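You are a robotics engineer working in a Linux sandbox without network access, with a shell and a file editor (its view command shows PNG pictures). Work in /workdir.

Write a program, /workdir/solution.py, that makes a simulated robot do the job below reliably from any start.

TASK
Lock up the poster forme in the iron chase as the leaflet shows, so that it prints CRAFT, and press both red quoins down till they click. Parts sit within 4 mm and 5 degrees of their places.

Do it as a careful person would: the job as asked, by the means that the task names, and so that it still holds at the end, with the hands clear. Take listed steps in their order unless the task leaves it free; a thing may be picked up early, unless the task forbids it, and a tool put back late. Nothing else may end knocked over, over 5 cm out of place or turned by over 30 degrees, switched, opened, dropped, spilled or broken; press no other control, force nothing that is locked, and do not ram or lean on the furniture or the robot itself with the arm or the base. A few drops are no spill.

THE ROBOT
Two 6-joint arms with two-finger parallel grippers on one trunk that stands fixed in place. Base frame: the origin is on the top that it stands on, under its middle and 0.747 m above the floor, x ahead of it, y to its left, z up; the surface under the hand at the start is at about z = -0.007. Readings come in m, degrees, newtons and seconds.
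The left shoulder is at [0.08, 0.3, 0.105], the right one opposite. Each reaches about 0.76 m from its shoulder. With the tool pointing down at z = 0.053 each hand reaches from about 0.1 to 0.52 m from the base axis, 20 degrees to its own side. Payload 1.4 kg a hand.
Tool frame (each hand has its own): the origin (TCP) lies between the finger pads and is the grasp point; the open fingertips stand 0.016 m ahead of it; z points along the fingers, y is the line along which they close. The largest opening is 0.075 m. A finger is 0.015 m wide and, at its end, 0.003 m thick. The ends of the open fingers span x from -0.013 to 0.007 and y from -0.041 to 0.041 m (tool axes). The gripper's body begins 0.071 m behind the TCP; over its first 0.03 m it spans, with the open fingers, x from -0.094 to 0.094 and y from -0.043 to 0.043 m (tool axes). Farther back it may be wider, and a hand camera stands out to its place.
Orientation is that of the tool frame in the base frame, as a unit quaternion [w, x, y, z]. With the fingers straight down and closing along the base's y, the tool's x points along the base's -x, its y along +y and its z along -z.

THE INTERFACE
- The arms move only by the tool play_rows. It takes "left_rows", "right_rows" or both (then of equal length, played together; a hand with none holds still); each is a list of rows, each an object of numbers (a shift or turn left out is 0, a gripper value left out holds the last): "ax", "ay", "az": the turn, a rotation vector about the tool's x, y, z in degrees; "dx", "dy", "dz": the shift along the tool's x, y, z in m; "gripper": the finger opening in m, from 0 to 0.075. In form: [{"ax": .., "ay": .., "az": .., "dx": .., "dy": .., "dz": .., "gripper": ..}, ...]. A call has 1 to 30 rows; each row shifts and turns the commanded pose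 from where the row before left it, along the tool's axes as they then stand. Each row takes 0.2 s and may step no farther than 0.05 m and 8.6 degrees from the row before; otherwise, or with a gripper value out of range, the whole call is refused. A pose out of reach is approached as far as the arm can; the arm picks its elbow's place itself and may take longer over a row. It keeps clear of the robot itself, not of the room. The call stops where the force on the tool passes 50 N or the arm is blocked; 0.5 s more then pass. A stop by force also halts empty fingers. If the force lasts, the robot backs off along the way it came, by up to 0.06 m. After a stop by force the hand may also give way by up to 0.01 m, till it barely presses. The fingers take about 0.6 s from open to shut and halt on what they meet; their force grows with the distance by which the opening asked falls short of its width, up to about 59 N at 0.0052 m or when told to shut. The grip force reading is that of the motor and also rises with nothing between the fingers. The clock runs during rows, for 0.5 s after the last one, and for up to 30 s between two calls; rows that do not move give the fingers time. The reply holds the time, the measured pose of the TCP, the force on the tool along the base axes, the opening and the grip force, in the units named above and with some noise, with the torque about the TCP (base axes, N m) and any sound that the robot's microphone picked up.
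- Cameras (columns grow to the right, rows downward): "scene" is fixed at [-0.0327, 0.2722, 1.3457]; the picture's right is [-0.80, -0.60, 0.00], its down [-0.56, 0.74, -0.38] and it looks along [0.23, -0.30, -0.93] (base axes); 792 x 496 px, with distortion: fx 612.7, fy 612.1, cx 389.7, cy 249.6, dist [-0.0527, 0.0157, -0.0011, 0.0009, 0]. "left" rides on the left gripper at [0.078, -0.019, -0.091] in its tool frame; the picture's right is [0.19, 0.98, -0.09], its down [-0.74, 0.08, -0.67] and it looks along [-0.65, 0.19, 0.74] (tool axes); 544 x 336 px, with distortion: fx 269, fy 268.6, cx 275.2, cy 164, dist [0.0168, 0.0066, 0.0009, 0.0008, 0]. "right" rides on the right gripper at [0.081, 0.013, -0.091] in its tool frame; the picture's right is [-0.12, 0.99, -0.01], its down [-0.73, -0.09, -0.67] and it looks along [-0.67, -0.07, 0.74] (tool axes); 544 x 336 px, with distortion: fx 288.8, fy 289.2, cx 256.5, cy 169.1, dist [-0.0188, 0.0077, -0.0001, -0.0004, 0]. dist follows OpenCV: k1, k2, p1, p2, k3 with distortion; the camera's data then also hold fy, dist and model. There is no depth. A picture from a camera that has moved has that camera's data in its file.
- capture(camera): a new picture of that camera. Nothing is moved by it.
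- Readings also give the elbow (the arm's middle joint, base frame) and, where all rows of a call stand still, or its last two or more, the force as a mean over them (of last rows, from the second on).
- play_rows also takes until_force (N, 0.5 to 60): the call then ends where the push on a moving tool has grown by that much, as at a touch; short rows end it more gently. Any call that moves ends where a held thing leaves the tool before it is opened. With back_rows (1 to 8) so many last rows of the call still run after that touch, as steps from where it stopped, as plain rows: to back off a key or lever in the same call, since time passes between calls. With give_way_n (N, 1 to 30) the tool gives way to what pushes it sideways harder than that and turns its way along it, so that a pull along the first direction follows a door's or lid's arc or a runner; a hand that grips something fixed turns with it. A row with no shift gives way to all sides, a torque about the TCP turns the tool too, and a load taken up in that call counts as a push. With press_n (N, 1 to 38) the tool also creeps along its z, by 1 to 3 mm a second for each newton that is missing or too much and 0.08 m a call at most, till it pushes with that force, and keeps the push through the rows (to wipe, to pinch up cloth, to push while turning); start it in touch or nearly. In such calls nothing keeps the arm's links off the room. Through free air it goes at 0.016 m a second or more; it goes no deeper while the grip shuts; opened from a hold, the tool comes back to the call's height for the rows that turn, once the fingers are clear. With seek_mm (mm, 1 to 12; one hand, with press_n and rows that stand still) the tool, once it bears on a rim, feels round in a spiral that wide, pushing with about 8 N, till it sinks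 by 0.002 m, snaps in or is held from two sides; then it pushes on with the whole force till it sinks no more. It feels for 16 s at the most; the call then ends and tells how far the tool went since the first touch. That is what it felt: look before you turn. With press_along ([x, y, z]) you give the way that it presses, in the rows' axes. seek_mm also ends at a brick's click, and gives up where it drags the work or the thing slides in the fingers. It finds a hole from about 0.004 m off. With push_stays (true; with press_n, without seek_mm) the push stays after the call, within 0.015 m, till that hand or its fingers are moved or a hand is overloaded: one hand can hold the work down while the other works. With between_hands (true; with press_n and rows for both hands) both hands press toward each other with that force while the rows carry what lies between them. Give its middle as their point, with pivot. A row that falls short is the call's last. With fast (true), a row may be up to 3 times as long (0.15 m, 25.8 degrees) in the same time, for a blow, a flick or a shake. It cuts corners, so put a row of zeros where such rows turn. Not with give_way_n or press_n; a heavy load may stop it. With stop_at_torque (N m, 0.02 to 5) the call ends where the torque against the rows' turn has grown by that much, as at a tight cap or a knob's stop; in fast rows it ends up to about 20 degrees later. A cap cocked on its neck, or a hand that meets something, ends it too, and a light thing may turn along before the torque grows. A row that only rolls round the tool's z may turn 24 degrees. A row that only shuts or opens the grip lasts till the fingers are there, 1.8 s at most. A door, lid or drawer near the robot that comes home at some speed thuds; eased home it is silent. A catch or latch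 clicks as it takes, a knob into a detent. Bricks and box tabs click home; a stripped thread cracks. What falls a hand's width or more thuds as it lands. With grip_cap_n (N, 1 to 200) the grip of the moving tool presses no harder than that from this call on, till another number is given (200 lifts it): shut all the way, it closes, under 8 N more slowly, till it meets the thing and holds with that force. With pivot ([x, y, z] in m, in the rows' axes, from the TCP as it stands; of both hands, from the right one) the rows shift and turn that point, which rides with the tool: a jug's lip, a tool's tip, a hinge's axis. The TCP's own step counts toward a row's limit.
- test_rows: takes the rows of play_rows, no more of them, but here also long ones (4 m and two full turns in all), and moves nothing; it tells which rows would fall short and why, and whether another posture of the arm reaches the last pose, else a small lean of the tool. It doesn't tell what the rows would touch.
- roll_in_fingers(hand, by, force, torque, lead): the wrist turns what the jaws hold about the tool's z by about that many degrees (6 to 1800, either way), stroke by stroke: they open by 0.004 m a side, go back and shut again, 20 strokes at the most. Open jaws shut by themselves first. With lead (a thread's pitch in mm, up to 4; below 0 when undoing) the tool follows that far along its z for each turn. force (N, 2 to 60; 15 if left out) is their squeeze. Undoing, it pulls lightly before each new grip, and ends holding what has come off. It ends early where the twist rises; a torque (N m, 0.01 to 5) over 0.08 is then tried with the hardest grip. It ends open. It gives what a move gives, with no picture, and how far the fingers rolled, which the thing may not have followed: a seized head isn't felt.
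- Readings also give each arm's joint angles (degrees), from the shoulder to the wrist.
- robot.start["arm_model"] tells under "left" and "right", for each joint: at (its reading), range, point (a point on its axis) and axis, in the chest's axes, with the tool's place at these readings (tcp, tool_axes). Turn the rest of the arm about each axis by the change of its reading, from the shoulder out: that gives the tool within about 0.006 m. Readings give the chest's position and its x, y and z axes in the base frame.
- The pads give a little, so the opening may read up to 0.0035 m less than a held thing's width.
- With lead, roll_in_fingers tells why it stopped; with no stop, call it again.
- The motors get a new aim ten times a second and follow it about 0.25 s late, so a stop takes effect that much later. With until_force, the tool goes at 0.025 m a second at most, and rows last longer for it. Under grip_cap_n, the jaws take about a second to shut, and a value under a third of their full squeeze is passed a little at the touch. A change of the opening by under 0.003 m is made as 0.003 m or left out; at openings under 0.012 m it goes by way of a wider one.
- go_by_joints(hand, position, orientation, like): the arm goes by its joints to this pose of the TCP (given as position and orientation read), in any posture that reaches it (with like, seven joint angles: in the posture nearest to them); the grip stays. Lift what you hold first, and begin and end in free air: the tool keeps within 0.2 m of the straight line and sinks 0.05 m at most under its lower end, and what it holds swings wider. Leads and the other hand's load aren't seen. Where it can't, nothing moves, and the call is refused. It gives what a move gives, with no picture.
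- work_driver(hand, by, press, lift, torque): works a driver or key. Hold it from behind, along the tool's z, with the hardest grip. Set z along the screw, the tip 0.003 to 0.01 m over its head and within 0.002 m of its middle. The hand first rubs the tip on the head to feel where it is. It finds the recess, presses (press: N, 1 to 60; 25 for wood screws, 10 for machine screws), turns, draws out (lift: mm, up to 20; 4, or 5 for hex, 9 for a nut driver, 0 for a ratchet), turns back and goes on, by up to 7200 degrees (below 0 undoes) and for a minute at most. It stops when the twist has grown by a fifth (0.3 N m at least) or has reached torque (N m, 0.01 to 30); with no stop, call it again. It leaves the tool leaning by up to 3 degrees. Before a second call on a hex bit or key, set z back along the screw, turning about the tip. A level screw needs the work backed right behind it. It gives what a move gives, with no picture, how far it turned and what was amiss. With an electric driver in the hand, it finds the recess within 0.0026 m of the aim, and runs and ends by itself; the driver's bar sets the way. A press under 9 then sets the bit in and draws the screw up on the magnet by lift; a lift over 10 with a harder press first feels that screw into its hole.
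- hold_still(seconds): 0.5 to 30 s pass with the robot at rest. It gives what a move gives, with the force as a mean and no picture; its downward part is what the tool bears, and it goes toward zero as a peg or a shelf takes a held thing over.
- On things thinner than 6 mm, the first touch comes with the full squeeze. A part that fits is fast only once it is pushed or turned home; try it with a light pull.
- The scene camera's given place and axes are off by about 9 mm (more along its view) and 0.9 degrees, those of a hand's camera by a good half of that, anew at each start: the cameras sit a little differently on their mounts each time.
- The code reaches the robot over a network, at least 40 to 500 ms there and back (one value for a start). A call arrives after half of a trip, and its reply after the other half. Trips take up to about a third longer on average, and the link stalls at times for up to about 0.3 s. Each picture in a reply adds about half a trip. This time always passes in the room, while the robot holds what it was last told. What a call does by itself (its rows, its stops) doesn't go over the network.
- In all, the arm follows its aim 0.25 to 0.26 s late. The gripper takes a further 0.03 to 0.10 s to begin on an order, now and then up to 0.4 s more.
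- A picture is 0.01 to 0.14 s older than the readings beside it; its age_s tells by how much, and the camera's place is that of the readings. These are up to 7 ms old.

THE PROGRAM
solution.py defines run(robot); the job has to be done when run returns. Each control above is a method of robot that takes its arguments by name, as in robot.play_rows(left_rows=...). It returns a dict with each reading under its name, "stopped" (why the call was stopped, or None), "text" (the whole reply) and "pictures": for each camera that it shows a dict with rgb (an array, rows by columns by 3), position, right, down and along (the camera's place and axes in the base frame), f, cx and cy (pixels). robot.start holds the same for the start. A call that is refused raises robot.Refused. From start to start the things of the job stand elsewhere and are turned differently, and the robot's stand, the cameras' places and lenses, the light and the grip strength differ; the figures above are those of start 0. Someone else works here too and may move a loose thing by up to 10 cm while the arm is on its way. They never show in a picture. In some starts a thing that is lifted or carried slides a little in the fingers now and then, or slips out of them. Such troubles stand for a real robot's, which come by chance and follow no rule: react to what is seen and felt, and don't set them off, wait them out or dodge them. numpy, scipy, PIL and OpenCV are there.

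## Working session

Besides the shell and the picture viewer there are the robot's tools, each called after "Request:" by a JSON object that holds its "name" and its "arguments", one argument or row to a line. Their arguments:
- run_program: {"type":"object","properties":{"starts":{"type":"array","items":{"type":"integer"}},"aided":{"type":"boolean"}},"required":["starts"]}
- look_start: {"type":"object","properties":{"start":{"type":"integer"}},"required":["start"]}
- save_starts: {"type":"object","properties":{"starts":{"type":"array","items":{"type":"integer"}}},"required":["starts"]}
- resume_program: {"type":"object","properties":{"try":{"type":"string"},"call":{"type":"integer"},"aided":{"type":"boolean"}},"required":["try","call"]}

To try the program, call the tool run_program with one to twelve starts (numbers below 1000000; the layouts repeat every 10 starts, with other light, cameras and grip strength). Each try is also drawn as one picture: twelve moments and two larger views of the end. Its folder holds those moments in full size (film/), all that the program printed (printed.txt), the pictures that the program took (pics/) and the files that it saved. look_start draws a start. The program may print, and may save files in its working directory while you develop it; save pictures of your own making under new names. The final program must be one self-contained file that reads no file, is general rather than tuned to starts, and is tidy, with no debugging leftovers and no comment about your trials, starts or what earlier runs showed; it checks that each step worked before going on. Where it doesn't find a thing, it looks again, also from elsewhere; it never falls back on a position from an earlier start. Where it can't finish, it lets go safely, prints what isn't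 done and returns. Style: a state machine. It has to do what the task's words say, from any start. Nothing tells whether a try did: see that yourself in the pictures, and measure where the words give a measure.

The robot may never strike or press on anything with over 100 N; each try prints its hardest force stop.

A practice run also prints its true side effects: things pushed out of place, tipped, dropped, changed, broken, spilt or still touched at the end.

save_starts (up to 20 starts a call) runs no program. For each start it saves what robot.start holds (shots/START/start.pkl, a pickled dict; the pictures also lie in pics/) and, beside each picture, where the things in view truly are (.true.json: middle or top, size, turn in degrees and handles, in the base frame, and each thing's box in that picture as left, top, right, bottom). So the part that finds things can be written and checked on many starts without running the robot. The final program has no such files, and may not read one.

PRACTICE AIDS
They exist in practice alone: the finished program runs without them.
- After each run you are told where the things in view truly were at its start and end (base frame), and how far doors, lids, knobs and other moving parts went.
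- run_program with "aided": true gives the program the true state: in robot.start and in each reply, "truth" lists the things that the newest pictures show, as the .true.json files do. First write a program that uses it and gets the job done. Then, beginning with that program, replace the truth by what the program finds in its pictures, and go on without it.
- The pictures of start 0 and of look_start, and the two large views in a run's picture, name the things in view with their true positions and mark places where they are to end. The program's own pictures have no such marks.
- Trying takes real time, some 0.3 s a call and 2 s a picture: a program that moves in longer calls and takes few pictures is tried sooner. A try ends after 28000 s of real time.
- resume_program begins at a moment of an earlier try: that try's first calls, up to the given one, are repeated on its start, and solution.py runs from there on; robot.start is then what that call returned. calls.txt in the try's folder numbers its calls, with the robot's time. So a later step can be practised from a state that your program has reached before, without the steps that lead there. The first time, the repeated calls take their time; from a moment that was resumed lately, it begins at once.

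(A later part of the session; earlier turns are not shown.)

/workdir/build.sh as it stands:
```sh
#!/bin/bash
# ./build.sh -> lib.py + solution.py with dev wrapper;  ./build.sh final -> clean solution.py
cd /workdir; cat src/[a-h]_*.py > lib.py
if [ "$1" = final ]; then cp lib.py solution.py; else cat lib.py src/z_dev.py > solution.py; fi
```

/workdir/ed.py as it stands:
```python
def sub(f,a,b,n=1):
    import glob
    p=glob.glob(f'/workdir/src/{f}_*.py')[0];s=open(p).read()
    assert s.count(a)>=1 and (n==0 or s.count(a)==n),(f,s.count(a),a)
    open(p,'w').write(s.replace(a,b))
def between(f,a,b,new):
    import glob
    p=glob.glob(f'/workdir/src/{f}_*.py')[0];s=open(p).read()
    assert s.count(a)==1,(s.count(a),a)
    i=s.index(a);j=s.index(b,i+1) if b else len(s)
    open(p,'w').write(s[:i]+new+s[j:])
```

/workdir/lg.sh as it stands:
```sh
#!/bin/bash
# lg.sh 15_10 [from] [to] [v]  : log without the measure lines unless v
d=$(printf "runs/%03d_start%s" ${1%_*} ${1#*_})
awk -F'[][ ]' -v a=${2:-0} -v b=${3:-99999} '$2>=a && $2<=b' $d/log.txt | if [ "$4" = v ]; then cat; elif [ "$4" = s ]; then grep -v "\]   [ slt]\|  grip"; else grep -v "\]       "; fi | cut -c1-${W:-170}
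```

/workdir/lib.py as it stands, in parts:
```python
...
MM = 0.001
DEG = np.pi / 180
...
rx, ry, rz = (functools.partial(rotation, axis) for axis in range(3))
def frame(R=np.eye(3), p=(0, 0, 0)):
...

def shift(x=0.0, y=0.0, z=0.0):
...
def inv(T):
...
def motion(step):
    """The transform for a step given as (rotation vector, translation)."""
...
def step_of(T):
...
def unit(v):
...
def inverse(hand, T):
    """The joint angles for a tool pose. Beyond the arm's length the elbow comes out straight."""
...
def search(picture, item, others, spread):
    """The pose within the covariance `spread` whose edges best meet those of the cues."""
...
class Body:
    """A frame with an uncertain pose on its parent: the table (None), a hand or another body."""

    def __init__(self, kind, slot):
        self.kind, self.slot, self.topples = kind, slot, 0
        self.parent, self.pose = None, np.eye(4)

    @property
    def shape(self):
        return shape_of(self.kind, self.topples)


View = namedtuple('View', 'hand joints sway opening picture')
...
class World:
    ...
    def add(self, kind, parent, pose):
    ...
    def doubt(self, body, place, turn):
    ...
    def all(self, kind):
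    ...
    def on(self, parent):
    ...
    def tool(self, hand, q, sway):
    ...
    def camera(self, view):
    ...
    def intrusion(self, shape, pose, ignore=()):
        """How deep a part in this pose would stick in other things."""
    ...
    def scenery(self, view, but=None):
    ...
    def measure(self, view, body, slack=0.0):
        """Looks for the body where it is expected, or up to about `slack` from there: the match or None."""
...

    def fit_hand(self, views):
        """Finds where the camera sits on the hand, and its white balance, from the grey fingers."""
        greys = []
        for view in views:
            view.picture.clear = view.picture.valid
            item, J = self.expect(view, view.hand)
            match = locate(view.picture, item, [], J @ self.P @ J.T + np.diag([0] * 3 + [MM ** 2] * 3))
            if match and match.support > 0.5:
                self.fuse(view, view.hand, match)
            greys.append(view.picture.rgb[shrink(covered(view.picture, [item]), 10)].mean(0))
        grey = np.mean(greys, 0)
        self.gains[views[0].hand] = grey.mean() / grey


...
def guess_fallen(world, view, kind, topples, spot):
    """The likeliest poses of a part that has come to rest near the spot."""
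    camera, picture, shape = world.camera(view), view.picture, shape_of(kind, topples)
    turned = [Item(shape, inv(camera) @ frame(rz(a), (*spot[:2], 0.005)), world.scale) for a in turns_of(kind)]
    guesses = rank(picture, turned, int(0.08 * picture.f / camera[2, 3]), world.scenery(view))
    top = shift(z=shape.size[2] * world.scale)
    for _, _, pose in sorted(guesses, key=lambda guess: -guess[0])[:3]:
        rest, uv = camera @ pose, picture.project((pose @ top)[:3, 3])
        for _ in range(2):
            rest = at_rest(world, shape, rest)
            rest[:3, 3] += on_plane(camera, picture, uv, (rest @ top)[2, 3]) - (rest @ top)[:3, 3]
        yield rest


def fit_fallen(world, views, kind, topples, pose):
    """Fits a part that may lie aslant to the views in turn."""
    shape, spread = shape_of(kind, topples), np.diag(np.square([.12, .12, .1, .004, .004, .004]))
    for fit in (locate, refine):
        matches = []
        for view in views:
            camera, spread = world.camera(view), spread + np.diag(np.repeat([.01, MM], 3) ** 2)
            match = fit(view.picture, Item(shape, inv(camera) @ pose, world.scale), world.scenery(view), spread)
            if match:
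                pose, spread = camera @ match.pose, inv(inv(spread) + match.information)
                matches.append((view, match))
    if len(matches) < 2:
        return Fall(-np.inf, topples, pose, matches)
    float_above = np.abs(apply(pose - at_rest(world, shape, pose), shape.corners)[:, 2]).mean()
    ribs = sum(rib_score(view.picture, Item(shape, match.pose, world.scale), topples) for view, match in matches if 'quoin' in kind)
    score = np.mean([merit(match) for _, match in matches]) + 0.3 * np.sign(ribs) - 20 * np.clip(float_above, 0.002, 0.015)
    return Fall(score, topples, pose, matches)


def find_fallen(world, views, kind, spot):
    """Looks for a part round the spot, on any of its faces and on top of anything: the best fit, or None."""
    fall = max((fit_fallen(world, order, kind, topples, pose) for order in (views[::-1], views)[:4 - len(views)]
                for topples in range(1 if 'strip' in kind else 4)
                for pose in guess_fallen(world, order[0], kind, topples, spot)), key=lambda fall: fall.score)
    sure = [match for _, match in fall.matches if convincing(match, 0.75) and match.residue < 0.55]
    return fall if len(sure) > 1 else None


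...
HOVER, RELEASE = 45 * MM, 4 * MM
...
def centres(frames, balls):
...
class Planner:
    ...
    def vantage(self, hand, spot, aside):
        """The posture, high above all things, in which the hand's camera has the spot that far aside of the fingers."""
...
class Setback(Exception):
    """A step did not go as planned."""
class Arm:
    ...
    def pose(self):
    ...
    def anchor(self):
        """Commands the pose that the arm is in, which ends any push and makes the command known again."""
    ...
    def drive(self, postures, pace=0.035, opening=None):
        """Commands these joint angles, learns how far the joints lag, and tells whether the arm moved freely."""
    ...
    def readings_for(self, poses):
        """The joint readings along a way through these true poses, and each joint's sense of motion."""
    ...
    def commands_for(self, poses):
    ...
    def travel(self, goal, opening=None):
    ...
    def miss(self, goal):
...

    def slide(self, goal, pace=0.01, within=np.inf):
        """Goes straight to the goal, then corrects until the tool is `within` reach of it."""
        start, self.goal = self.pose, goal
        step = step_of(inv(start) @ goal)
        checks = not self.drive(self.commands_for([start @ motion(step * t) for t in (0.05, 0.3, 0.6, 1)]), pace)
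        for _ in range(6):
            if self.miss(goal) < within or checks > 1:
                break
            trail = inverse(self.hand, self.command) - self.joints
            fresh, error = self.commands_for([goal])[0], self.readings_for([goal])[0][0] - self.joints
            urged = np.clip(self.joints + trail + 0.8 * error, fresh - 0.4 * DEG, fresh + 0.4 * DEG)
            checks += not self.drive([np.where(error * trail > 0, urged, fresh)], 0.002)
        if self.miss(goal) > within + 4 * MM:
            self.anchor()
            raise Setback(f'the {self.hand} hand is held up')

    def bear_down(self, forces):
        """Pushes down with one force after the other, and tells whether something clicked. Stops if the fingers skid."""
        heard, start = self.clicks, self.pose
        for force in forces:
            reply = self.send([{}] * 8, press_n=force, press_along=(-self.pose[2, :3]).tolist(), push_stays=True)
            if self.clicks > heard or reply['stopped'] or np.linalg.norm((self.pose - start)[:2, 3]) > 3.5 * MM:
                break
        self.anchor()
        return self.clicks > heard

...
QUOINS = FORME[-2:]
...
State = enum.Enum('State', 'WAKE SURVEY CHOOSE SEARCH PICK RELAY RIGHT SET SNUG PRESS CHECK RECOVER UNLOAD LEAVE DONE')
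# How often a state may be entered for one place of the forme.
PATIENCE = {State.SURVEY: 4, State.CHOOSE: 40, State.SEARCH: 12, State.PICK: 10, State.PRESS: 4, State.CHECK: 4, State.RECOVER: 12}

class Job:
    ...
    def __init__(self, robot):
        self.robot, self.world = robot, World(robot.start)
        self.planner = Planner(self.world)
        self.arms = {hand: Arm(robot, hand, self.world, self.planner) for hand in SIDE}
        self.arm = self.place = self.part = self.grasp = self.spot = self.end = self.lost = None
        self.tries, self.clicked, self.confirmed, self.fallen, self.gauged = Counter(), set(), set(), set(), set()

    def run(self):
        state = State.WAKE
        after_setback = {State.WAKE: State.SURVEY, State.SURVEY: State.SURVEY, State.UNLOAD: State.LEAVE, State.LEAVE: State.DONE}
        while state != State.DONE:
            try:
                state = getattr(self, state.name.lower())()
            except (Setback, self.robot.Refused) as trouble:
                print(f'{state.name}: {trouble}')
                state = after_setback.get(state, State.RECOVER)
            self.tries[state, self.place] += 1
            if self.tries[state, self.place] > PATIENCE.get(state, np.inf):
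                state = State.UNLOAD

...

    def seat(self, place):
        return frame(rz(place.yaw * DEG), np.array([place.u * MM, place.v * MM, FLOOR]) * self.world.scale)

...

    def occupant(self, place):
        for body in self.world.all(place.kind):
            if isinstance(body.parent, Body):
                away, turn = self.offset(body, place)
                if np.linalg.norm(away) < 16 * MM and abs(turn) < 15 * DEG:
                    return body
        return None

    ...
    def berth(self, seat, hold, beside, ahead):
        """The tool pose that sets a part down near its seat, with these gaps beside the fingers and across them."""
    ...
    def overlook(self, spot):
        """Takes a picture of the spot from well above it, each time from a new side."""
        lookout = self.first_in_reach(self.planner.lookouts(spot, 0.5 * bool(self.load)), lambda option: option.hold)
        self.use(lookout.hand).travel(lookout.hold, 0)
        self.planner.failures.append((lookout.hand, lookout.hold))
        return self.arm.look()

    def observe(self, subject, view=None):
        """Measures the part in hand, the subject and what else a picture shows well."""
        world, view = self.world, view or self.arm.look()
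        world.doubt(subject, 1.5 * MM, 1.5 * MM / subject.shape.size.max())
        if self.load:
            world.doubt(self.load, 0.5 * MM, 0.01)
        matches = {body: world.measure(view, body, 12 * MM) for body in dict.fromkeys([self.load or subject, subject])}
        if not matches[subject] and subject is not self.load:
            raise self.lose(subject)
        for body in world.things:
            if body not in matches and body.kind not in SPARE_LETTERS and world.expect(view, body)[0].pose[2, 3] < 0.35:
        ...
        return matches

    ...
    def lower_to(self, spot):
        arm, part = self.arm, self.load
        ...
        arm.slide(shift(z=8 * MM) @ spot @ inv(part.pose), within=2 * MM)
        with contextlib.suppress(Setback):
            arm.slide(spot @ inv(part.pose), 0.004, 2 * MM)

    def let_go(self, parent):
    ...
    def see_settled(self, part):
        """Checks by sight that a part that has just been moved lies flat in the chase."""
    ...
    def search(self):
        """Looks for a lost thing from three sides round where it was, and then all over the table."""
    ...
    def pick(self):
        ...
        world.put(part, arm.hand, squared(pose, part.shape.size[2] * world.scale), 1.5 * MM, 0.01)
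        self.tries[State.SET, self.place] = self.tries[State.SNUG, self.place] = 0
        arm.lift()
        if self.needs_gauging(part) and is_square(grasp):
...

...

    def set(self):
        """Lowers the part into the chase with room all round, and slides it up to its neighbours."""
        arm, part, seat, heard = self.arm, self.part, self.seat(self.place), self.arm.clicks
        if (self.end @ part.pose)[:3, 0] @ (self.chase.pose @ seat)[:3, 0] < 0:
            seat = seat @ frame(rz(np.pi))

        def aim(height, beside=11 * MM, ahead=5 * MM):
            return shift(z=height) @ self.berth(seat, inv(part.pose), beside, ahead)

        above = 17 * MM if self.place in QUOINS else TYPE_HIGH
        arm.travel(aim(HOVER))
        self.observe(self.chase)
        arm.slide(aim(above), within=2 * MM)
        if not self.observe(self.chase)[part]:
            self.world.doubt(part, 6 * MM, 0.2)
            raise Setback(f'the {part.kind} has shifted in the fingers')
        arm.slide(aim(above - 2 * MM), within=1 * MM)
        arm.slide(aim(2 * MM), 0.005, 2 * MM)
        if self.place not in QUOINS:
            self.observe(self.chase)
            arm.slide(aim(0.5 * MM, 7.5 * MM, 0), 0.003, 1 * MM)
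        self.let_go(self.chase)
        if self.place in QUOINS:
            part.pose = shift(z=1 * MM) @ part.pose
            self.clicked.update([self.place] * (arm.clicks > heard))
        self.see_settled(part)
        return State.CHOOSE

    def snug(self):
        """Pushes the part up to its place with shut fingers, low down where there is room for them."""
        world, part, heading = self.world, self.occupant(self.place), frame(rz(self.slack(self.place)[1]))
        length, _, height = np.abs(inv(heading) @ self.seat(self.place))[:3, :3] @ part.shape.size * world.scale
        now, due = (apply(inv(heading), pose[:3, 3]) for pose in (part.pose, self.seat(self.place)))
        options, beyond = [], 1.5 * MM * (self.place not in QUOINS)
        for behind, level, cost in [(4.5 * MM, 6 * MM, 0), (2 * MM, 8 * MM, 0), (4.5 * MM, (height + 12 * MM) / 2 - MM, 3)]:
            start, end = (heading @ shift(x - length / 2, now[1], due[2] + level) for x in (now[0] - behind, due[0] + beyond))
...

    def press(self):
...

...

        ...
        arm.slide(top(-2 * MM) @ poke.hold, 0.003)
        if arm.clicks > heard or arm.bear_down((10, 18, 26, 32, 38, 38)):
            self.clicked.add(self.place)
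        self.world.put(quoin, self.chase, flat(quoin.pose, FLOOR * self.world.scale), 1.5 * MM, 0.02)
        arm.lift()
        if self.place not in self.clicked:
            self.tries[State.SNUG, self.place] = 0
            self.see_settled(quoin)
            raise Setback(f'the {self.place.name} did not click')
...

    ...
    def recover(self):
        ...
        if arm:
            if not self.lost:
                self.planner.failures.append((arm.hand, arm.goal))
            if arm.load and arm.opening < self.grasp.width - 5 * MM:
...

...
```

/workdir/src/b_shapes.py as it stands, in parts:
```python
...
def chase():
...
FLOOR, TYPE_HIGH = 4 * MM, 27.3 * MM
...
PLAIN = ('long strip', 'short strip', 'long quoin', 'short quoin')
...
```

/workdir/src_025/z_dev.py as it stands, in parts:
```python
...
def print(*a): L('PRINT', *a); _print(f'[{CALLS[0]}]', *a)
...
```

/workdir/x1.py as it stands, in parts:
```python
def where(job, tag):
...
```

```bash
cd /workdir && cat > t30.py <<'E'
import sys,re,glob
for d in sorted(glob.glob('runs/02[4-9]_start*')):
    try: L=open(d+'/log.txt').read().split('\n')
    except: continue
    for i,l in enumerate(L):
        if re.search(r'\] SET \w+ quoin',l):
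            s=[]
            for m in L[i+1:]:
                if ' grip ' in m or 'PRINT' in m: break
                if ' slide ' in m: s.append(m)
            print(d[5:],l.split('] ')[1][4:8],s[-1].split('slide')[1] if s else '')
E
python3 t30.py
```

```text
024_start31 side  n=1 miss 1.9/2.0 (-1.9 -0.2 -0.4) z (36.2) F [-1.0, 0.6, 1.3]
024_start31 foot  n=1 miss 1.8/2.0 (-1.4 -0.6 0.9) z (38.5) F [0.6, -0.3, 0.1]
024_start33 side  n=1 miss 1.7/2.0 (-0.6 0.9 1.3) z (37.3) F [0.4, -0.4, -0.3]
024_start33 foot  n=1 miss 1.1/2.0 (0.6 0.2 -0.8) z (58.4) F [0.3, 0.2, -0.6]
024_start33 foot  n=1 miss 1.5/2.0 (-0.0 0.1 -1.5) z (38.4) F [-0.7, 0.0, -0.2]
024_start35 side  n=2 miss 1.2/2.0 (-0.5 0.0 -1.1) z (40.6) F [-0.9, -0.5, -1.4]
024_start35 foot  n=1 miss 1.5/2.0 (-0.6 -0.2 -1.3) z (38.7) F [-0.6, 0.8, -0.7]
024_start36 side  n=1 miss 0.6/2.0 (0.3 0.3 -0.4) z (38.5) F [0.5, -0.2, -0.5]
024_start36 foot  n=1 miss 0.5/2.0 (-0.0 0.2 -0.5) z (37.4) F [0.7, 0.3, -0.3]
024_start37 side  n=1 miss 1.0/2.0 (0.5 -0.5 0.6) z (38.6) F [-0.5, -0.2, 0.4]
024_start37 foot  n=1 miss 1.0/2.0 (-0.8 0.4 -0.1) z (35.8) F [-0.1, -0.6, 0.5]
024_start38 side  n=1 miss 0.6/2.0 (0.1 -0.5 -0.3) z (39.5) F [0.1, -1.2, -0.5]
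024_start38 foot  n=1 miss 1.3/2.0 (0.5 -0.2 1.2) z (35.4) F [0.3, 0.9, 0.6]
025_start40 side  n=1 miss 0.5/2.0 (0.2 -0.3 -0.3) z (37.2) F [-0.6, -1.2, 0.0]
025_start40 foot 
025_start40 foot  n=1 miss 0.6/2.0 (-0.2 0.5 -0.1) z (36.8) F [0.1, -0.4, -0.2]
025_start42 side  n=2 miss 1.8/2.0 (0.0 -0.6 1.6) z (39.4) F [-0.3, 0.9, -0.7]
025_start42 foot 
025_start42 foot  n=1 miss 1.6/2.0 (-0.5 0.7 -1.4) z (37.3) F [0.3, 0.2, 0.5]
025_start46 side  n=1 miss 1.0/2.0 (0.9 0.1 0.4) z (39.0) F [0.2, 0.0, -0.2]
025_start46 foot 
025_start46 foot  n=3 miss 1.4/2.0 (-0.3 0.7 1.1) z (37.9) F [-0.5, 1.8, -1.3]
028_start200 side  n=1 miss 0.6/2.0 (-0.5 -0.1 0.0) z (37.0) F [-0.8, -0.1, 0.4]
028_start200 foot  n=1 miss 1.0/2.0 (0.1 0.6 -0.6) z (38.3) F [-0.3, 1.1, 0.0]
028_start201 side  n=1 miss 0.9/2.0 (-0.6 -0.3 0.1) z (38.1) F [0.1, -0.4, 0.9]
028_start201 foot 
028_start201 foot  n=1 miss 0.9/2.0 (0.0 0.4 0.6) z (39.3) F [-0.3, 0.8, 0.1]
028_start202 side  n=2 miss 1.3/2.0 (0.7 -0.7 -0.8) z (39.1) F [-0.3, -0.4, -0.4]
028_start202 foot  n=1 miss 1.7/2.0 (-0.2 -0.1 -1.6) z (37.0) F [-0.4, 0.5, 1.6]
028_start203 side  n=2 miss 0.7/2.0 (0.5 -0.4 -0.2) z (37.9) F [0.5, -0.2, 1.3]
028_start203 foot  n=1 miss 1.9/2.0 (-0.5 1.1 -1.4) z (36.1) F [0.3, 0.1, 0.4]
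028_start204 side  n=4 miss 1.8/2.0 (0.9 -1.4 -0.8) z (37.3) F [-0.8, -0.4, -1.1]
028_start204 foot  n=1 miss 1.4/2.0 (0.2 0.4 -1.3) z (36.7) F [0.6, 0.0, 0.4]
028_start205 side  n=1 miss 1.2/2.0 (-0.7 -0.8 0.3) z (40.2) F [0.0, 0.0, 0.7]
028_start205 foot  n=1 miss 0.6/2.0 (-0.3 0.2 -0.3) z (41.4) F [-0.2, 0.9, -0.5]
028_start206 side  n=1 miss 0.8/2.0 (-0.5 0.3 -0.6) z (37.2) F [0.7, 0.7, 0.5]
028_start206 foot  n=1 miss 0.4/2.0 (-0.2 -0.1 0.2) z (37.9) F [0.5, -0.2, -0.4]
028_start207 side  n=1 miss 1.1/2.0 (0.2 -0.2 1.0) z (38.6) F [-1.0, 0.7, 0.8]
028_start207 foot  n=1 miss 0.6/2.0 (-0.5 0.1 -0.3) z (37.2) F [-0.5, 0.3, 0.2]
028_start208 side  n=1 miss 1.0/2.0 (0.1 -0.1 -1.0) z (38.3) F [-0.5, -0.7, -0.1]
028_start208 foot  n=1 miss 1.6/2.0 (1.3 -0.5 0.8) z (38.3) F [0.5, -0.2, -0.5]
028_start209 side  n=3 miss 0.9/1.0 (0.5 -0.7 0.2) z (51.1) F [-0.1, 0.0, -0.8]
028_start209 side  n=7 miss 3.2/2.0 (-0.2 -0.8 3.1) z (37.5) F [-0.1, -0.2, 4.5]
028_start209 foot  n=1 miss 1.7/2.0 (-1.1 1.1 0.6) z (36.6) F [0.4, -0.1, -0.1]
029_start209 side  n=6 miss 0.6/1.0 (0.3 -0.2 0.3) z (51.4) F [-0.2, -0.2, -0.4]
029_start209 side  n=5 miss 1.2/2.0 (-0.4 1.1 -0.2) z (36.5) F [-0.7, 1.1, 0.0]
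029_start209 foot  n=1 miss 1.3/2.0 (-0.2 1.0 -0.8) z (38.5) F [0.8, 0.3, -0.4]
```

```bash
cd /workdir && cp -r src src_030 && cat > e10.py <<'E'
from ed import *
between('f','    def slide(self','    def bear_down','''    def approach(self, goal, pace, within):
        """Goes straight to the goal, then corrects until the tool is `within` reach of it or something is in the way."""
        start, self.goal = self.pose, goal
        step = step_of(inv(start) @ goal)
        checks = not self.drive(self.commands_for([start @ motion(step * t) for t in (0.05, 0.3, 0.6, 1)]), pace)
        for _ in range(6):
            if self.miss(goal) < within or checks > 1:
                break
            trail = inverse(self.hand, self.command) - self.joints
            fresh, error = self.commands_for([goal])[0], self.readings_for([goal])[0][0] - self.joints
            urged = np.clip(self.joints + trail + 0.8 * error, fresh - 0.4 * DEG, fresh + 0.4 * DEG)
            checks += not self.drive([np.where(error * trail > 0, urged, fresh)], 0.002)

    def slide(self, goal, pace=0.01, within=np.inf):
        self.approach(goal, pace, within)
        if self.miss(goal) > within + 4 * MM:
            self.anchor()
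            raise Setback(f'the {self.hand} hand is held up')

''')
sub('g','''        with contextlib.suppress(Setback):
            arm.slide(spot @ inv(part.pose), 0.004, 2 * MM)
''','''        arm.approach(spot @ inv(part.pose), 0.004, 2 * MM)
''')
between('g','    def set(self)','    def snug','''    def set(self):
        """Lowers the part into the chase with room all round, and slides it up to its neighbours."""
        arm, part, seat = self.arm, self.part, self.seat(self.place)
        inward = (self.chase.pose @ seat)[:3, 1]
        if (self.end @ part.pose)[:3, 1] @ inward < 0:
            seat = seat @ frame(rz(np.pi))

        def aim(height, beside=11 * MM, ahead=5 * MM):
            return shift(z=height) @ self.berth(seat, inv(part.pose), beside, ahead)

        above = 17 * MM if self.place in QUOINS else TYPE_HIGH
        arm.travel(aim(HOVER))
        self.observe(self.chase)
        for aside in (shift(*inward * distance * MM) for distance in (0, 2, -2)):
            arm.slide(aside @ aim(above), within=2 * MM)
            if not self.observe(self.chase)[part]:
                self.world.doubt(part, 6 * MM, 0.2)
                raise Setback(f'the {part.kind} has shifted in the fingers')
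            arm.slide(aside @ aim(above - 2 * MM), within=1 * MM)
            arm.approach(aside @ aim(2 * MM), 0.005, 2 * MM)
            if arm.pose[2, 3] < arm.goal[2, 3] + 2.5 * MM and arm.miss(arm.goal) < 6 * MM:
                break
            self.world.doubt(part, 1 * MM, 0.05)
        else:
            raise Setback(f'the {self.place.name} does not go down')
        if self.place not in QUOINS:
            self.observe(self.chase)
            arm.slide(aim(0.5 * MM, 7.5 * MM, 0), 0.003, 1 * MM)
        self.let_go(self.chase)
        if self.place in QUOINS:
            part.pose = shift(z=1 * MM) @ part.pose
        self.see_settled(part)
        return State.CHOOSE

''')
sub('g','''        while state != State.DONE:
            try:''','''        while state != State.DONE:
            heard = self.clicks
            try:''')
sub('g','''                state = after_setback.get(state, State.RECOVER)
''','''                state = after_setback.get(state, State.RECOVER)
            if self.clicks > heard and self.place in QUOINS:
                self.clicked.add(self.place)
''')
sub('g','''    def seat(self, place):''','''    @property
    def clicks(self):
        return sum(arm.clicks for arm in self.arms.values())

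    def seat(self, place):''')
sub('g','''        self.tries, self.clicked, self.confirmed, self.fallen, self.gauged = Counter(), set(), set(), set(), set()
''','''        self.tries, self.balks = Counter(), Counter()
        self.clicked, self.confirmed, self.fallen, self.gauged = set(), set(), set(), set()
''')
sub('g','''    def occupant(self, place):
        for body in self.world.all(place.kind):
            if isinstance(body.parent, Body):''','''    def occupant(self, place):
        """The part that lies at this place. A quoin that has balked twice does not count: it is to be set anew."""
        for body in self.world.all(place.kind):
            if isinstance(body.parent, Body) and self.balks[body] < 2:''')
sub('g','''        if arm.clicks > heard or arm.bear_down((10, 18, 26, 32, 38, 38)):
            self.clicked.add(self.place)
''','''        home = arm.clicks > heard or arm.bear_down((10, 18, 26, 32, 38, 38))
''')
sub('g','''        if self.place not in self.clicked:
            self.tries[State.SNUG, self.place] = 0
''','''        if not home:
            self.tries[State.SNUG, self.place] = 0
            self.balks[quoin] += 1
''')
sub('g','''        self.tries[State.SET, self.place] = self.tries[State.SNUG, self.place] = 0
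''','''        self.tries[State.SET, self.place] = self.tries[State.SNUG, self.place] = self.balks[part] = 0
''')
sub('g','State.PRESS: 4,','State.PRESS: 9,')
sub('g','''        if not matches[subject] and subject is not self.load:
''','''        if not (matches[subject] or subject is self.load or world.vouched_for(view, subject)):
''')
sub('d','''    def fit_hand(self, views):''','''    def vouched_for(self, view, body):
        """Whether three of the parts that lie on a body are seen where they should be."""
        return sum(bool(self.measure(view, part)) for part in sorted(self.on(body), key=lambda part: part.kind in PLAIN)) > 2

    def fit_hand(self, views):''')
sub('g','''            if not self.lost:
                self.planner''','''            if not self.lost or self.lost.kind == 'chase':
                self.planner''')
sub('g','''        self.planner.failures.append((lookout.hand, lookout.hold))
''','''        self.planner.failures += [(lookout.hand, lookout.hold)] * 3
''')
sub('d','int(0.08 * picture.f / camera[2, 3]), world.scenery(view))','int(0.11 * picture.f / camera[2, 3]), world.scenery(view))')
sub('d','''    if len(matches) < 2:
        return Fall''','''    if len(matches) < 2 or world.intrusion(shape, pose) > 4 * MM:
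        return Fall''')
sub('d','''    return fall if len(sure) > 1 else None''','''    return fall if len(sure) > 1 and fall.score > -np.inf else None''')
E
python3 e10.py && ./build.sh && cat t19.py; grep -n "PLAIN =" src/*.py; grep -h "FALL" runs/02[5-9]*/log.txt | cut -c1-150; grep -l FALL runs/02[5-9]*/log.txt
```

```text
# replay find_fallen: t19.py RUN:call ...
from dv import *
ims=[]
for a in sys.argv[1:]:
    r,c=a.split(':');S=runof(r)['snaps'];k=[i for i,s in enumerate(S) if s['call']==int(c)][0]
    J,v=snap(r,k);W=J.world;kind,spot,vs=J.lost or snap(r,k-1)[0].lost
    n=len(vs)+(J.lost is None);views=[snap(r,i)[1] for i in range(k-n,k)]+[v]
    for b in W.lying():
        if b.kind not in SPARE_LETTERS: W.measure(v,b,.01)
    t0=time.time();f,got=spy_locals(find_fallen,'fit_fallen',W,views,kind,spot)
    got.sort(key=lambda g:-g['ret'].score);seen=set();print(a,kind,'snap',k,'found' if f else 'NONE','%.0fs'%(time.time()-t0))
    for g in got:
        F=g['ret']
        if F.topples in seen or F.score<-9: continue
        seen.add(F.topples);print('   ',F.topples,'%.2f'%F.score,(F.pose[:3,3]*1000).round(),'tilt %.0f float %.1f'%(tilt_of(F.pose)/DEG,g['float_above']*1000),['s%.2f m%.2f r%.2f n%d'%(m.support,m.misfit,m.residue,m.count) for _,m in F.matches])
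    F=got[0]['ret']
    for w in views:
        it=Item(shape_of(kind,F.topples),inv(W.camera(w))@F.pose,W.scale);it=it._replace(pose=dict((id(a),m.pose) for a,m in F.matches).get(id(w),it.pose))
        s=3 if kind in LETTERS else 1
        im=np.pad(overlay(w.picture,[it],s),((130,130),(130,130),(0,0)));x,y=np.clip(w.picture.project(it.pose[:3,3]),0,(540,330)).astype(int)*s;ims.append(im[y:y+260,x:x+260].copy())
mont(ims,6,'v/a.png')
src/b_shapes.py:139:PLAIN = ('long strip', 'short strip', 'long quoin', 'short quoin')
[104 248s] FALL long strip None TRUE (384.0 -335.0 2.0) yaw 41.0 tilt 90 z (-7.0 10.0)
[109 264s] FALL long strip score 0.54 topples 0 (388.2 -315.2 0.2) yaw 44 tilt 1 TRUE (384.0 -335.0 2.0) yaw 41.0 tilt 90 z (-7.0 10.0)
[175 391s] FALL T score 0.44 topples 0 (277.2 91.1 0.3) yaw -93 tilt 3 TRUE (292.0 77.0 5.0) yaw -95.0 tilt 0 z (-7.0 16.0)
[303 621s] FALL A score 0.44 topples 0 (241.3 111.9 -0.5) yaw -51 tilt 1 TRUE (259.0 99.0 5.0) yaw -53.0 tilt 0 z (-7.0 16.0)
[380 760s] FALL R score 0.23 topples 0 (413.2 -58.8 -0.3) yaw -138 tilt 6 TRUE (422.0 -78.0 5.0) yaw -141.0 tilt 0 z (-7.0 16.0)
[478 929s] FALL arrow score 0.54 topples 0 (270.8 -186.2 14.5) yaw -30 tilt 2 TRUE (273.0 -202.0 20.0) yaw -33.0 tilt 0 z (9.0 31.0)
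[542 1047s] FALL long strip score 0.29 topples 0 (392.9 -317.6 -1.4) yaw 38 tilt 12 TRUE (354.0 -66.0 5.0) yaw -86.0 tilt 0 z (-3.0 13.0) | (387.0 -33
[571 1105s] FALL long strip score 0.38 topples 0 (391.7 -304.2 0.4) yaw 68 tilt 1 TRUE (354.0 -66.0 5.0) yaw -86.0 tilt 0 z (-3.0 13.0) | (388.0 -325.
[600 1165s] FALL long strip score 0.46 topples 0 (372.3 -269.4 -0.5) yaw 69 tilt 3 TRUE (354.0 -66.0 5.0) yaw -86.0 tilt 0 z (-3.0 13.0) | (372.0 -290
[659 1267s] FALL short strip score 0.44 topples 0 (414.2 -325.9 1.2) yaw 49 tilt 3 TRUE (410.0 -350.0 1.0) yaw -134.0 tilt 0 z (-7.0 9.0)
[760 1450s] FALL long quoin score 0.64 topples 0 (143.2 -4.2 1.7) yaw 66 tilt 3 TRUE (153.0 -14.0 4.0) yaw 64.0 tilt 0 z (-7.0 15.0)
[108 254s] FALL long strip score 0.53 topples 0 (175.0 -23.1 0.8) yaw 100 tilt 2 TRUE (335.0 -122.0 2.0) yaw 11.0 tilt 0 z (-6.0 10.0) | (178.0 -23.0 
[181 372s] FALL T score 0.51 topples 0 (414.0 277.9 0.3) yaw -117 tilt 2 TRUE (422.0 278.0 6.0) yaw -118.0 tilt 0 z (-6.0 17.0)
[290 572s] FALL A score 0.44 topples 1 (292.7 151.6 4.4) yaw -118 tilt 0 TRUE (299.0 151.0 17.0) yaw 159.0 tilt 90 z (-2.0 35.0)
[319 631s] FALL A score 0.51 topples 0 (196.4 200.1 -0.1) yaw 180 tilt 2 TRUE (201.0 202.0 6.0) yaw 179.0 tilt 0 z (-6.0 17.0)
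[381 727s] FALL R score 0.22 topples 0 (113.7 153.9 -0.1) yaw -55 tilt 2 TRUE (118.0 155.0 6.0) yaw -56.0 tilt 0 z (-6.0 17.0)
[525 971s] FALL long strip score 0.53 topples 0 (366.5 4.9 -1.4) yaw 55 tilt 1 TRUE (371.0 3.0 2.0) yaw 54.0 tilt 0 z (-6.0 10.0) | (360.0 133.0 6.0) 
[594 1092s] FALL short strip score 0.50 topples 0 (277.4 -179.1 -0.3) yaw 37 tilt 1 TRUE (280.0 -180.0 2.0) yaw -144.0 tilt 0 z (-6.0 10.0)
[693 1254s] FALL long quoin score 0.65 topples 0 (440.2 97.8 1.7) yaw 121 tilt 2 TRUE (445.0 95.0 5.0) yaw -59.0 tilt 0 z (-6.0 16.0)
[106 212s] FALL long strip score 0.25 topples 0 (556.9 -13.9 6.1) yaw -6 tilt 3 TRUE (558.0 -19.0 5.0) yaw 173.0 tilt 0 z (-3.0 13.0) | (886.0 7.0 1.0
[194 351s] FALL T score 0.53 topples 2 (475.0 -24.9 3.1) yaw 171 tilt 0 TRUE (474.0 -30.0 9.0) yaw -10.0 tilt 180 z (-3.0 20.0)
[224 414s] FALL T score 0.46 topples 1 (378.1 -21.1 -1.3) yaw -45 tilt 0 TRUE (377.0 -24.0 8.0) yaw 135.0 tilt 90 z (-7.0 22.0)
[256 483s] FALL T score 0.41 topples 0 (378.8 -22.4 0.1) yaw 112 tilt 1 TRUE (378.0 -26.0 5.0) yaw 111.0 tilt 0 z (-7.0 16.0)
[321 586s] FALL F score 0.34 topples 0 (373.1 26.9 -0.0) yaw -141 tilt 3 TRUE (373.0 23.0 5.0) yaw -142.0 tilt 0 z (-7.0 16.0)
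[418 737s] FALL A score 0.44 topples 0 (246.5 -108.0 -0.5) yaw -146 tilt 1 TRUE (245.0 -110.0 5.0) yaw -147.0 tilt 0 z (-7.0 16.0)
[511 901s] FALL R score 0.02 topples 0 (270.5 -83.7 0.1) yaw -58 tilt 6 TRUE (270.0 -88.0 5.0) yaw -60.0 tilt 0 z (-7.0 16.0)
[144 284s] FALL T score 0.52 topples 0 (194.5 16.6 0.8) yaw 85 tilt 2 TRUE (204.0 11.0 2.0) yaw 83.0 tilt 0 z (-9.0 13.0)
[208 379s] FALL F score 0.54 topples 0 (176.9 -240.8 -1.1) yaw -134 tilt 1 TRUE (178.0 -247.0 2.0) yaw -136.0 tilt 0 z (-9.0 13.0)
[386 672s] FALL C score 0.25 topples 0 (339.7 -162.4 24.7) yaw -63 tilt 1 TRUE (345.0 -174.0 29.0) yaw -64.0 tilt 0 z (17.0 40.0)
[482 819s] FALL long strip score 0.66 topples 0 (299.2 -303.0 9.4) yaw 38 tilt 11 TRUE (357.0 -141.0 2.0) yaw -81.0 tilt 0 z (-5.0 10.0) | (298.0 -316
[541 914s] FALL short strip score 0.61 topples 0 (354.1 -497.1 1.2) yaw 42 tilt 1 TRUE (347.0 -510.0 -2.0) yaw -140.0 tilt 0 z (-9.0 6.0)
[641 1067s] FALL long quoin score 0.70 topples 0 (165.2 -116.7 1.4) yaw 145 tilt 2 TRUE (171.0 -122.0 1.0) yaw -37.0 tilt 0 z (-9.0 12.0)
[503 942s] FALL long quoin score 0.71 topples 0 (184.8 -346.5 -0.9) yaw 85 tilt 1 TRUE 
[461 764s] FALL short strip score 0.63 topples 0 (288.0 -169.2 1.0) yaw 44 tilt 1 TRUE 
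[307 568s] FALL arrow score 0.62 topples 0 (407.1 -25.8 -1.0) yaw -43 tilt 1 TRUE (426.0 -23.0 7.0) yaw -43.0 tilt 0 z (-4.0 17.0)
[331 624s] FALL arrow score 0.53 topples 1 (358.7 -4.0 0.7) yaw -53 tilt 1 TRUE (377.0 -1.0 8.0) yaw -54.0 tilt 90 z (-4.0 19.0)
[363 703s] FALL arrow score 0.32 topples 0 (347.9 -3.8 0.1) yaw 90 tilt 1 TRUE (367.0 0.0 7.0) yaw 89.0 tilt 0 z (-4.0 17.0)
runs/025_start40/log.txt
runs/025_start42/log.txt
runs/025_start45/log.txt
runs/025_start46/log.txt
runs/028_start201/log.txt
runs/028_start202/log.txt
runs/029_start209/log.txt
```

View /workdir/runs/030_start200/film.png

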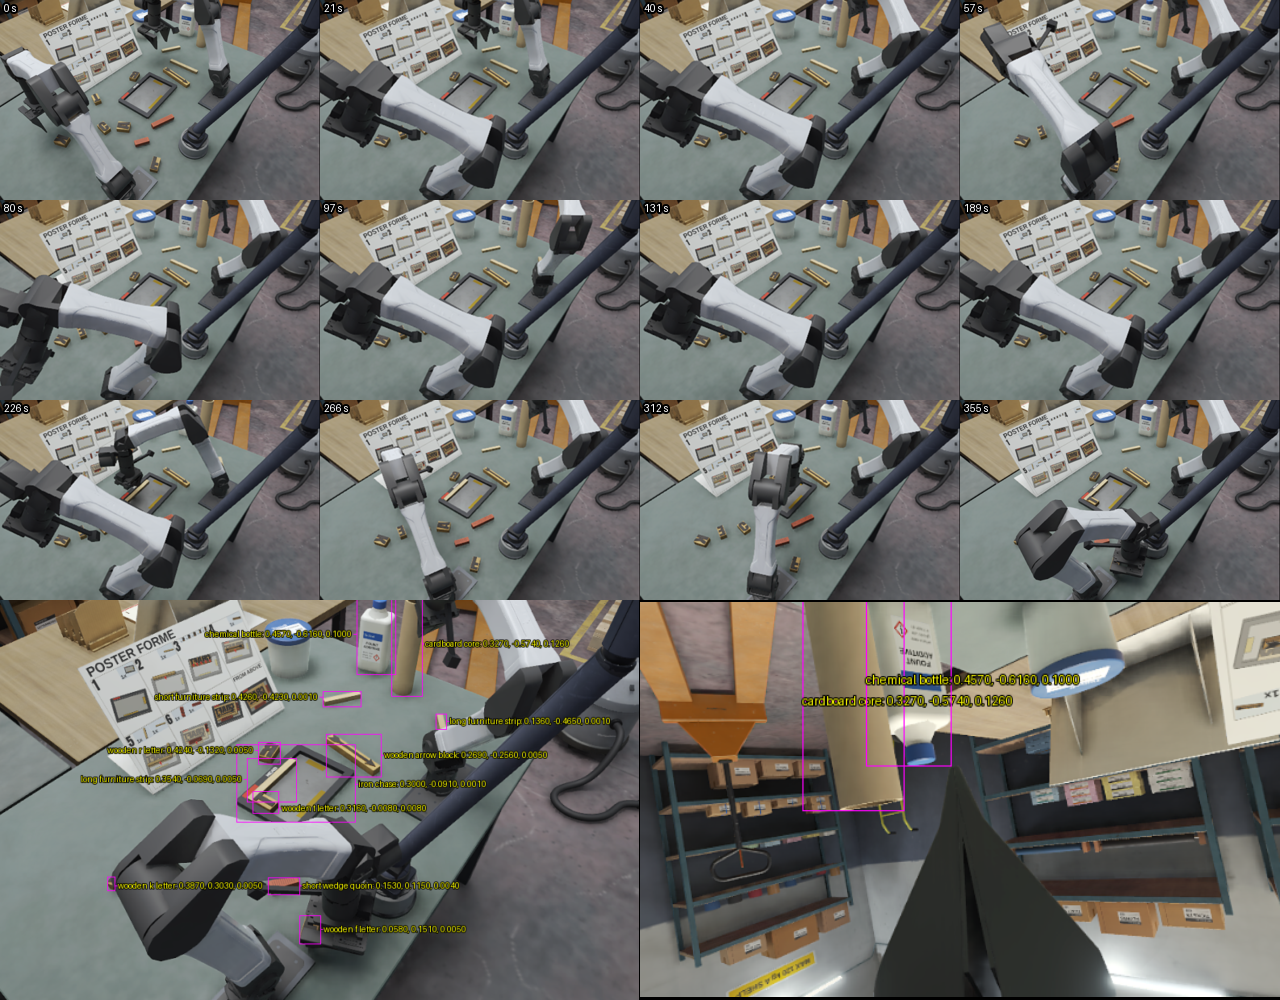

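```bash
cd /workdir && ls runs/030_start200/film; ./lg.sh 28_200 180 200 v; python3 - <<'E'
from PIL import Image
import glob
f=sorted(glob.glob('/workdir/runs/030_start200/film/*'))
for x in f[-3:]: print(x,Image.open(x).size)
E
```

```text
00_0s.png
01_21s.png
02_40s.png
03_57s.png
04_80s.png
05_97s.png
06_131s.png
07_189s.png
08_226s.png
09_266s.png
10_312s.png
11_355s.png
[181 341s]   travel left (46.5 149.1 68.7) err (0.7 1.1 -1.0)
[182 341s]   look #48 left (46.9 150.3 67.8) <111.1 -21.6 134.4 59.3 87.3 -44.7>
[182 341s]       F  sup 0.99 n 264 mis 0.05 res 0.24 d (-0.7 -2.8 0.1) <-0.1 0.2 -0.3>
[182 341s]       short quoin  sup 0.92 n 52 mis 0.01 res 0.19 d (-1.3 -1.7 0.7) <-0.4 0.1 -0.0>
[183 343s]   slide n=1 miss 0.7/3.0 (-0.2 0.2 0.2) z (43.6) F [0.2, -0.6, 1.0]
[184 343s]   look #49 left (46.3 148.9 43.9) <111.2 -19.3 138.7 52.7 87.6 -44.8>
[184 343s]       F  sup 1.00 n 273 mis 0.06 res 0.24 d (-0.1 0.1 0.2) <-0.0 0.1 -0.1>
[184 343s]       short quoin  sup 1.00 n 45 mis 0.01 res 0.20 d (0.1 -0.1 0.1) <-0.1 0.0 0.1>
[193 357s] PRINT PICK: the left hand is held up
[193 357s] RECOVER letter F cpu 73
[194 359s]   slide n=1 miss 1.3/inf (0.0 -1.3 0.2) z (67.8) F [0.0, 0.4, -0.9]
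[197 368s]   travel left (207.5 381.2 259.1) err (2.2 1.4 -0.4)
[199 368s] PICK letter F cpu 74
[199 368s]   grasp right w 26.5 cost 5.3 tilt 32 at (44.9 148.6 -0.0) 
/workdir/runs/030_start200/film/09_266s.png (640, 400)
/workdir/runs/030_start200/film/10_312s.png (640, 400)
/workdir/runs/030_start200/film/11_355s.png (640, 400)
```

```bash
cd /workdir && cat > x2.py <<'E'
def go(job):
    r = job.robot
    from PIL import Image
    Image.fromarray(r.capture(camera='scene')['pictures']['scene']['rgb']).save('m_scene.png')
    Image.fromarray(r.capture(camera='left')['pictures']['left']['rgb']).save('m_left.png')
    arm = job.arms['right']
    for k, spot in enumerate([(0.06, 0.2, 0.08)]):
        q = job.planner.vantage('right', np.array(spot), 0.4)
        print(np.degrees(q))
    for k, q in enumerate([[20, -20, 85, 60, 120, -105], [35, -10, 75, 50, 140, -105], [10, 0, 70, 50, 150, -105]]):
        arm.drive([np.radians(q)])
        Image.fromarray(r.capture(camera='right')['pictures']['right']['rgb']).save(f'm_r{k}.png')
E
./mkres.sh 28_200 49 x2.py; grep -n "LIMITS =" src/*.py
```

```text
resume at call 184
src/a_geo.py:102:LIMITS = np.radians([[-148, 173], [-88, 118], [24, 175], [-88, 88], [2, 178], [-118, 118]])
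```

Request:
{"name": "resume_program", "arguments": {
  "try": "028_start200",
  "call": 191
}}

```text
start 200: the program crashed; ended at 367 s after 8 calls; force stops 0; side effects: the hand isn't clear of fm letter f; picture: runs/031_start200/film.png
truly, at the start (base frame, m): iron chase middle [0.3, -0.091, 0.001], turned -86.0 degrees; wooden t letter middle [0.451, 0.082, 0.005], turned 70.0 degrees; wooden f letter middle [0.058, 0.151, 0.005], turned 25.0 degrees; wooden a letter middle [0.255, 0.108, 0.005], turned -56.0 degrees; wooden r letter middle [0.424, -0.132, 0.005], turned -162.0 degrees; wooden c letter middle [0.31, 0.162, 0.005], turned 84.0 degrees; wooden arrow block middle [0.269, -0.256, 0.005], turned -7.0 degrees; long furniture strip middle [0.289, -0.348, 0.001], turned 4.0 degrees; short furniture strip middle [0.426, -0.423, 0.001], turned -120.0 degrees; long wedge quoin middle [0.153, -0.009, 0.004], turned 70.0 degrees; short wedge quoin middle [0.153, 0.115, 0.004], turned -31.0 degrees; wooden k letter middle [0.387, 0.303, 0.005], turned -68.0 degrees; wooden e letter middle [0.36, 0.231, 0.006], turned -111.0 degrees; cardboard core middle [0.327, -0.574, 0.126], turned 11.0 degrees; tub middle [0.644, -0.452, 0.057], turned -110.0 degrees; poster forme leaflet middle [0.622, -0.086, 0.126], turned -92.0 degrees
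truly, at the end (base frame, m): iron chase middle [0.3, -0.091, 0.001], turned -86.0 degrees; wooden t letter middle [0.316, -0.008, 0.008], turned -86.0 degrees; wooden f letter middle [0.058, 0.151, 0.005], turned 25.0 degrees; wooden r letter middle [0.424, -0.132, 0.005], turned -162.0 degrees; wooden arrow block middle [0.269, -0.256, 0.005], turned -7.0 degrees; long furniture strip middle [0.354, -0.069, 0.005], turned 94.0 degrees; short furniture strip middle [0.426, -0.423, 0.001], turned -120.0 degrees; short wedge quoin middle [0.153, 0.115, 0.004], turned -31.0 degrees; wooden k letter middle [0.387, 0.303, 0.005], turned -68.0 degrees; cardboard core middle [0.327, -0.574, 0.126], turned 11.0 degrees; chemical bottle middle [0.457, -0.616, 0.1], turned -164.0 degrees
[186] [ 60.   0.  70.  74.  80. -75.]
Traceback (most recent call last):
  File "solution.py", line 2212, in run
    L('END', status(job, FORME))
             ~~~~~~^^^^^^^^^^^^
  File "solution.py", line 2185, in status
    return '; '.join(f'{p.name} {mm(job.offset(job.occupant(p), p)[0])}{dg(job.offset(job.occupant(p), p)[1])} {true_offset(job, p)}' for p in places if p and job.occupant(p))
           ~~~~~~~~~^^^^^^^^^^^^^^^^^^^^^^^^^^^^^^^^^^^^^^^^^^^^^^^^^^^^^^^^^^^^^^^^^^^^^^^^^^^^^^^^^^^^^^^^^^^^^^^^^^^^^^^^^^^^^^^^^^^^^^^^^^^^^^^^^^^^^^^^^^^^^^^^^^^^^^^^^^^
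  File "solution.py", line 2185, in <genexpr>
    return '; '.join(f'{p.name} {mm(job.offset(job.occupant(p), p)[0])}{dg(job.offset(job.occupant(p), p)[1])} {true_offset(job, p)}' for p in places if p and job.occupant(p))
                                                                                                                                                               ~~~~~~~~~~~~^^^
  File "solution.py", line 1699, in occupant
    if isinstance(body.parent, Body) and self.balks[body] < 2:
                                         ^^^^^^^^^^
AttributeError: 'Job' object has no attribute 'balks'
```

```bash
cd /workdir && ls runs/031_start200; python3 - <<'E'
from PIL import Image
d='/workdir/runs/031_start200/'
s=Image.open(d+'m_scene.png'); print(s.size)
W=Image.new('RGB',(1632,1100))
W.paste(s.crop((330,180,600,420)).resize((810,720),Image.LANCZOS),(0,0))
W.paste(Image.open(d+'m_left.png').resize((816,504)),(812,0))
for k in range(3): W.paste(Image.open(d+f'm_r{k}.png'),(544*k,740))
W.save('/workdir/v/a.png')
E
```

```text
calls.txt
film
film.png
m_left.png
m_r0.png
m_r1.png
m_r2.png
m_scene.png
pics
printed.txt
solution.py
(792, 496)
```

View /workdir/v/a.png

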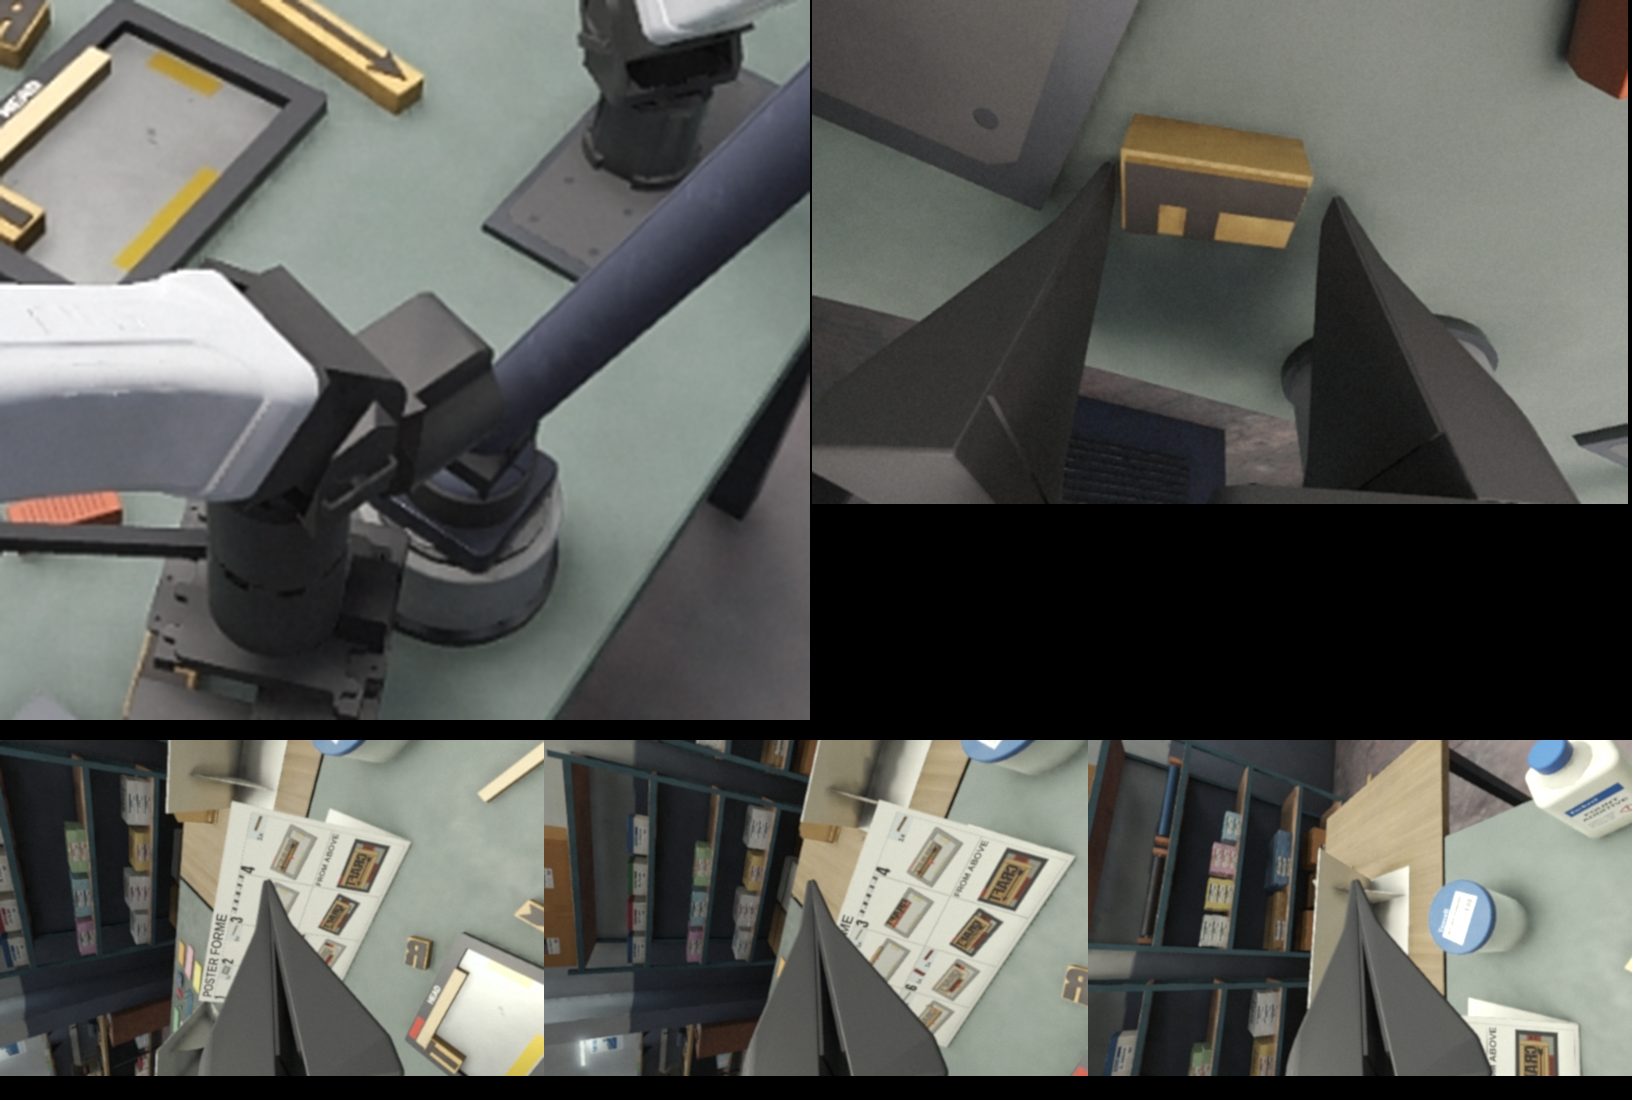

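```bash
cd /workdir && cat > x2.py <<'E'
def go(job):
    r = job.robot; job.balks = Counter()
    from PIL import Image
    arm = job.arms['right']; W = job.world; spot = np.array([0.05, 0.22, 0.09])
    ways = np.radians(list(itertools.product(range(20, 75, 5), range(-10, 60, 10), range(50, 140, 10), range(-30, 75, 10), range(30, 151, 20), range(-105, 106, 30))))
    T = W.tool('right', ways, 0); C = T @ W.mount['right'].pose
    sight = centres(inv(C), spot[None])[:, 0]
    for k, eye in enumerate([(0.28, 0.08, 0.2), (0.33, 0.2, 0.14)]):
        cost = np.linalg.norm(unit(sight) - unit(np.array([0.4, -0.15, 1])), axis=1) + 8 * np.linalg.norm(C[:, :3, 3] - eye, axis=1) + 9 * (T[:, 2, 3] < 0.08) + 9 * (T[:, 0, 3] < 0.24)
        q = ways[cost.argmin()]; print(np.degrees(q), cost.min(), T[cost.argmin(), :3, 3])
        arm.drive([np.radians([30, -20, 85, 74, 90, 0]), q][k:])
        Image.fromarray(r.capture(camera='right')['pictures']['right']['rgb']).save(f'm_r{k}.png')
E
./mkres.sh 28_200 49 x2.py
```

```text
resume at call 184
```

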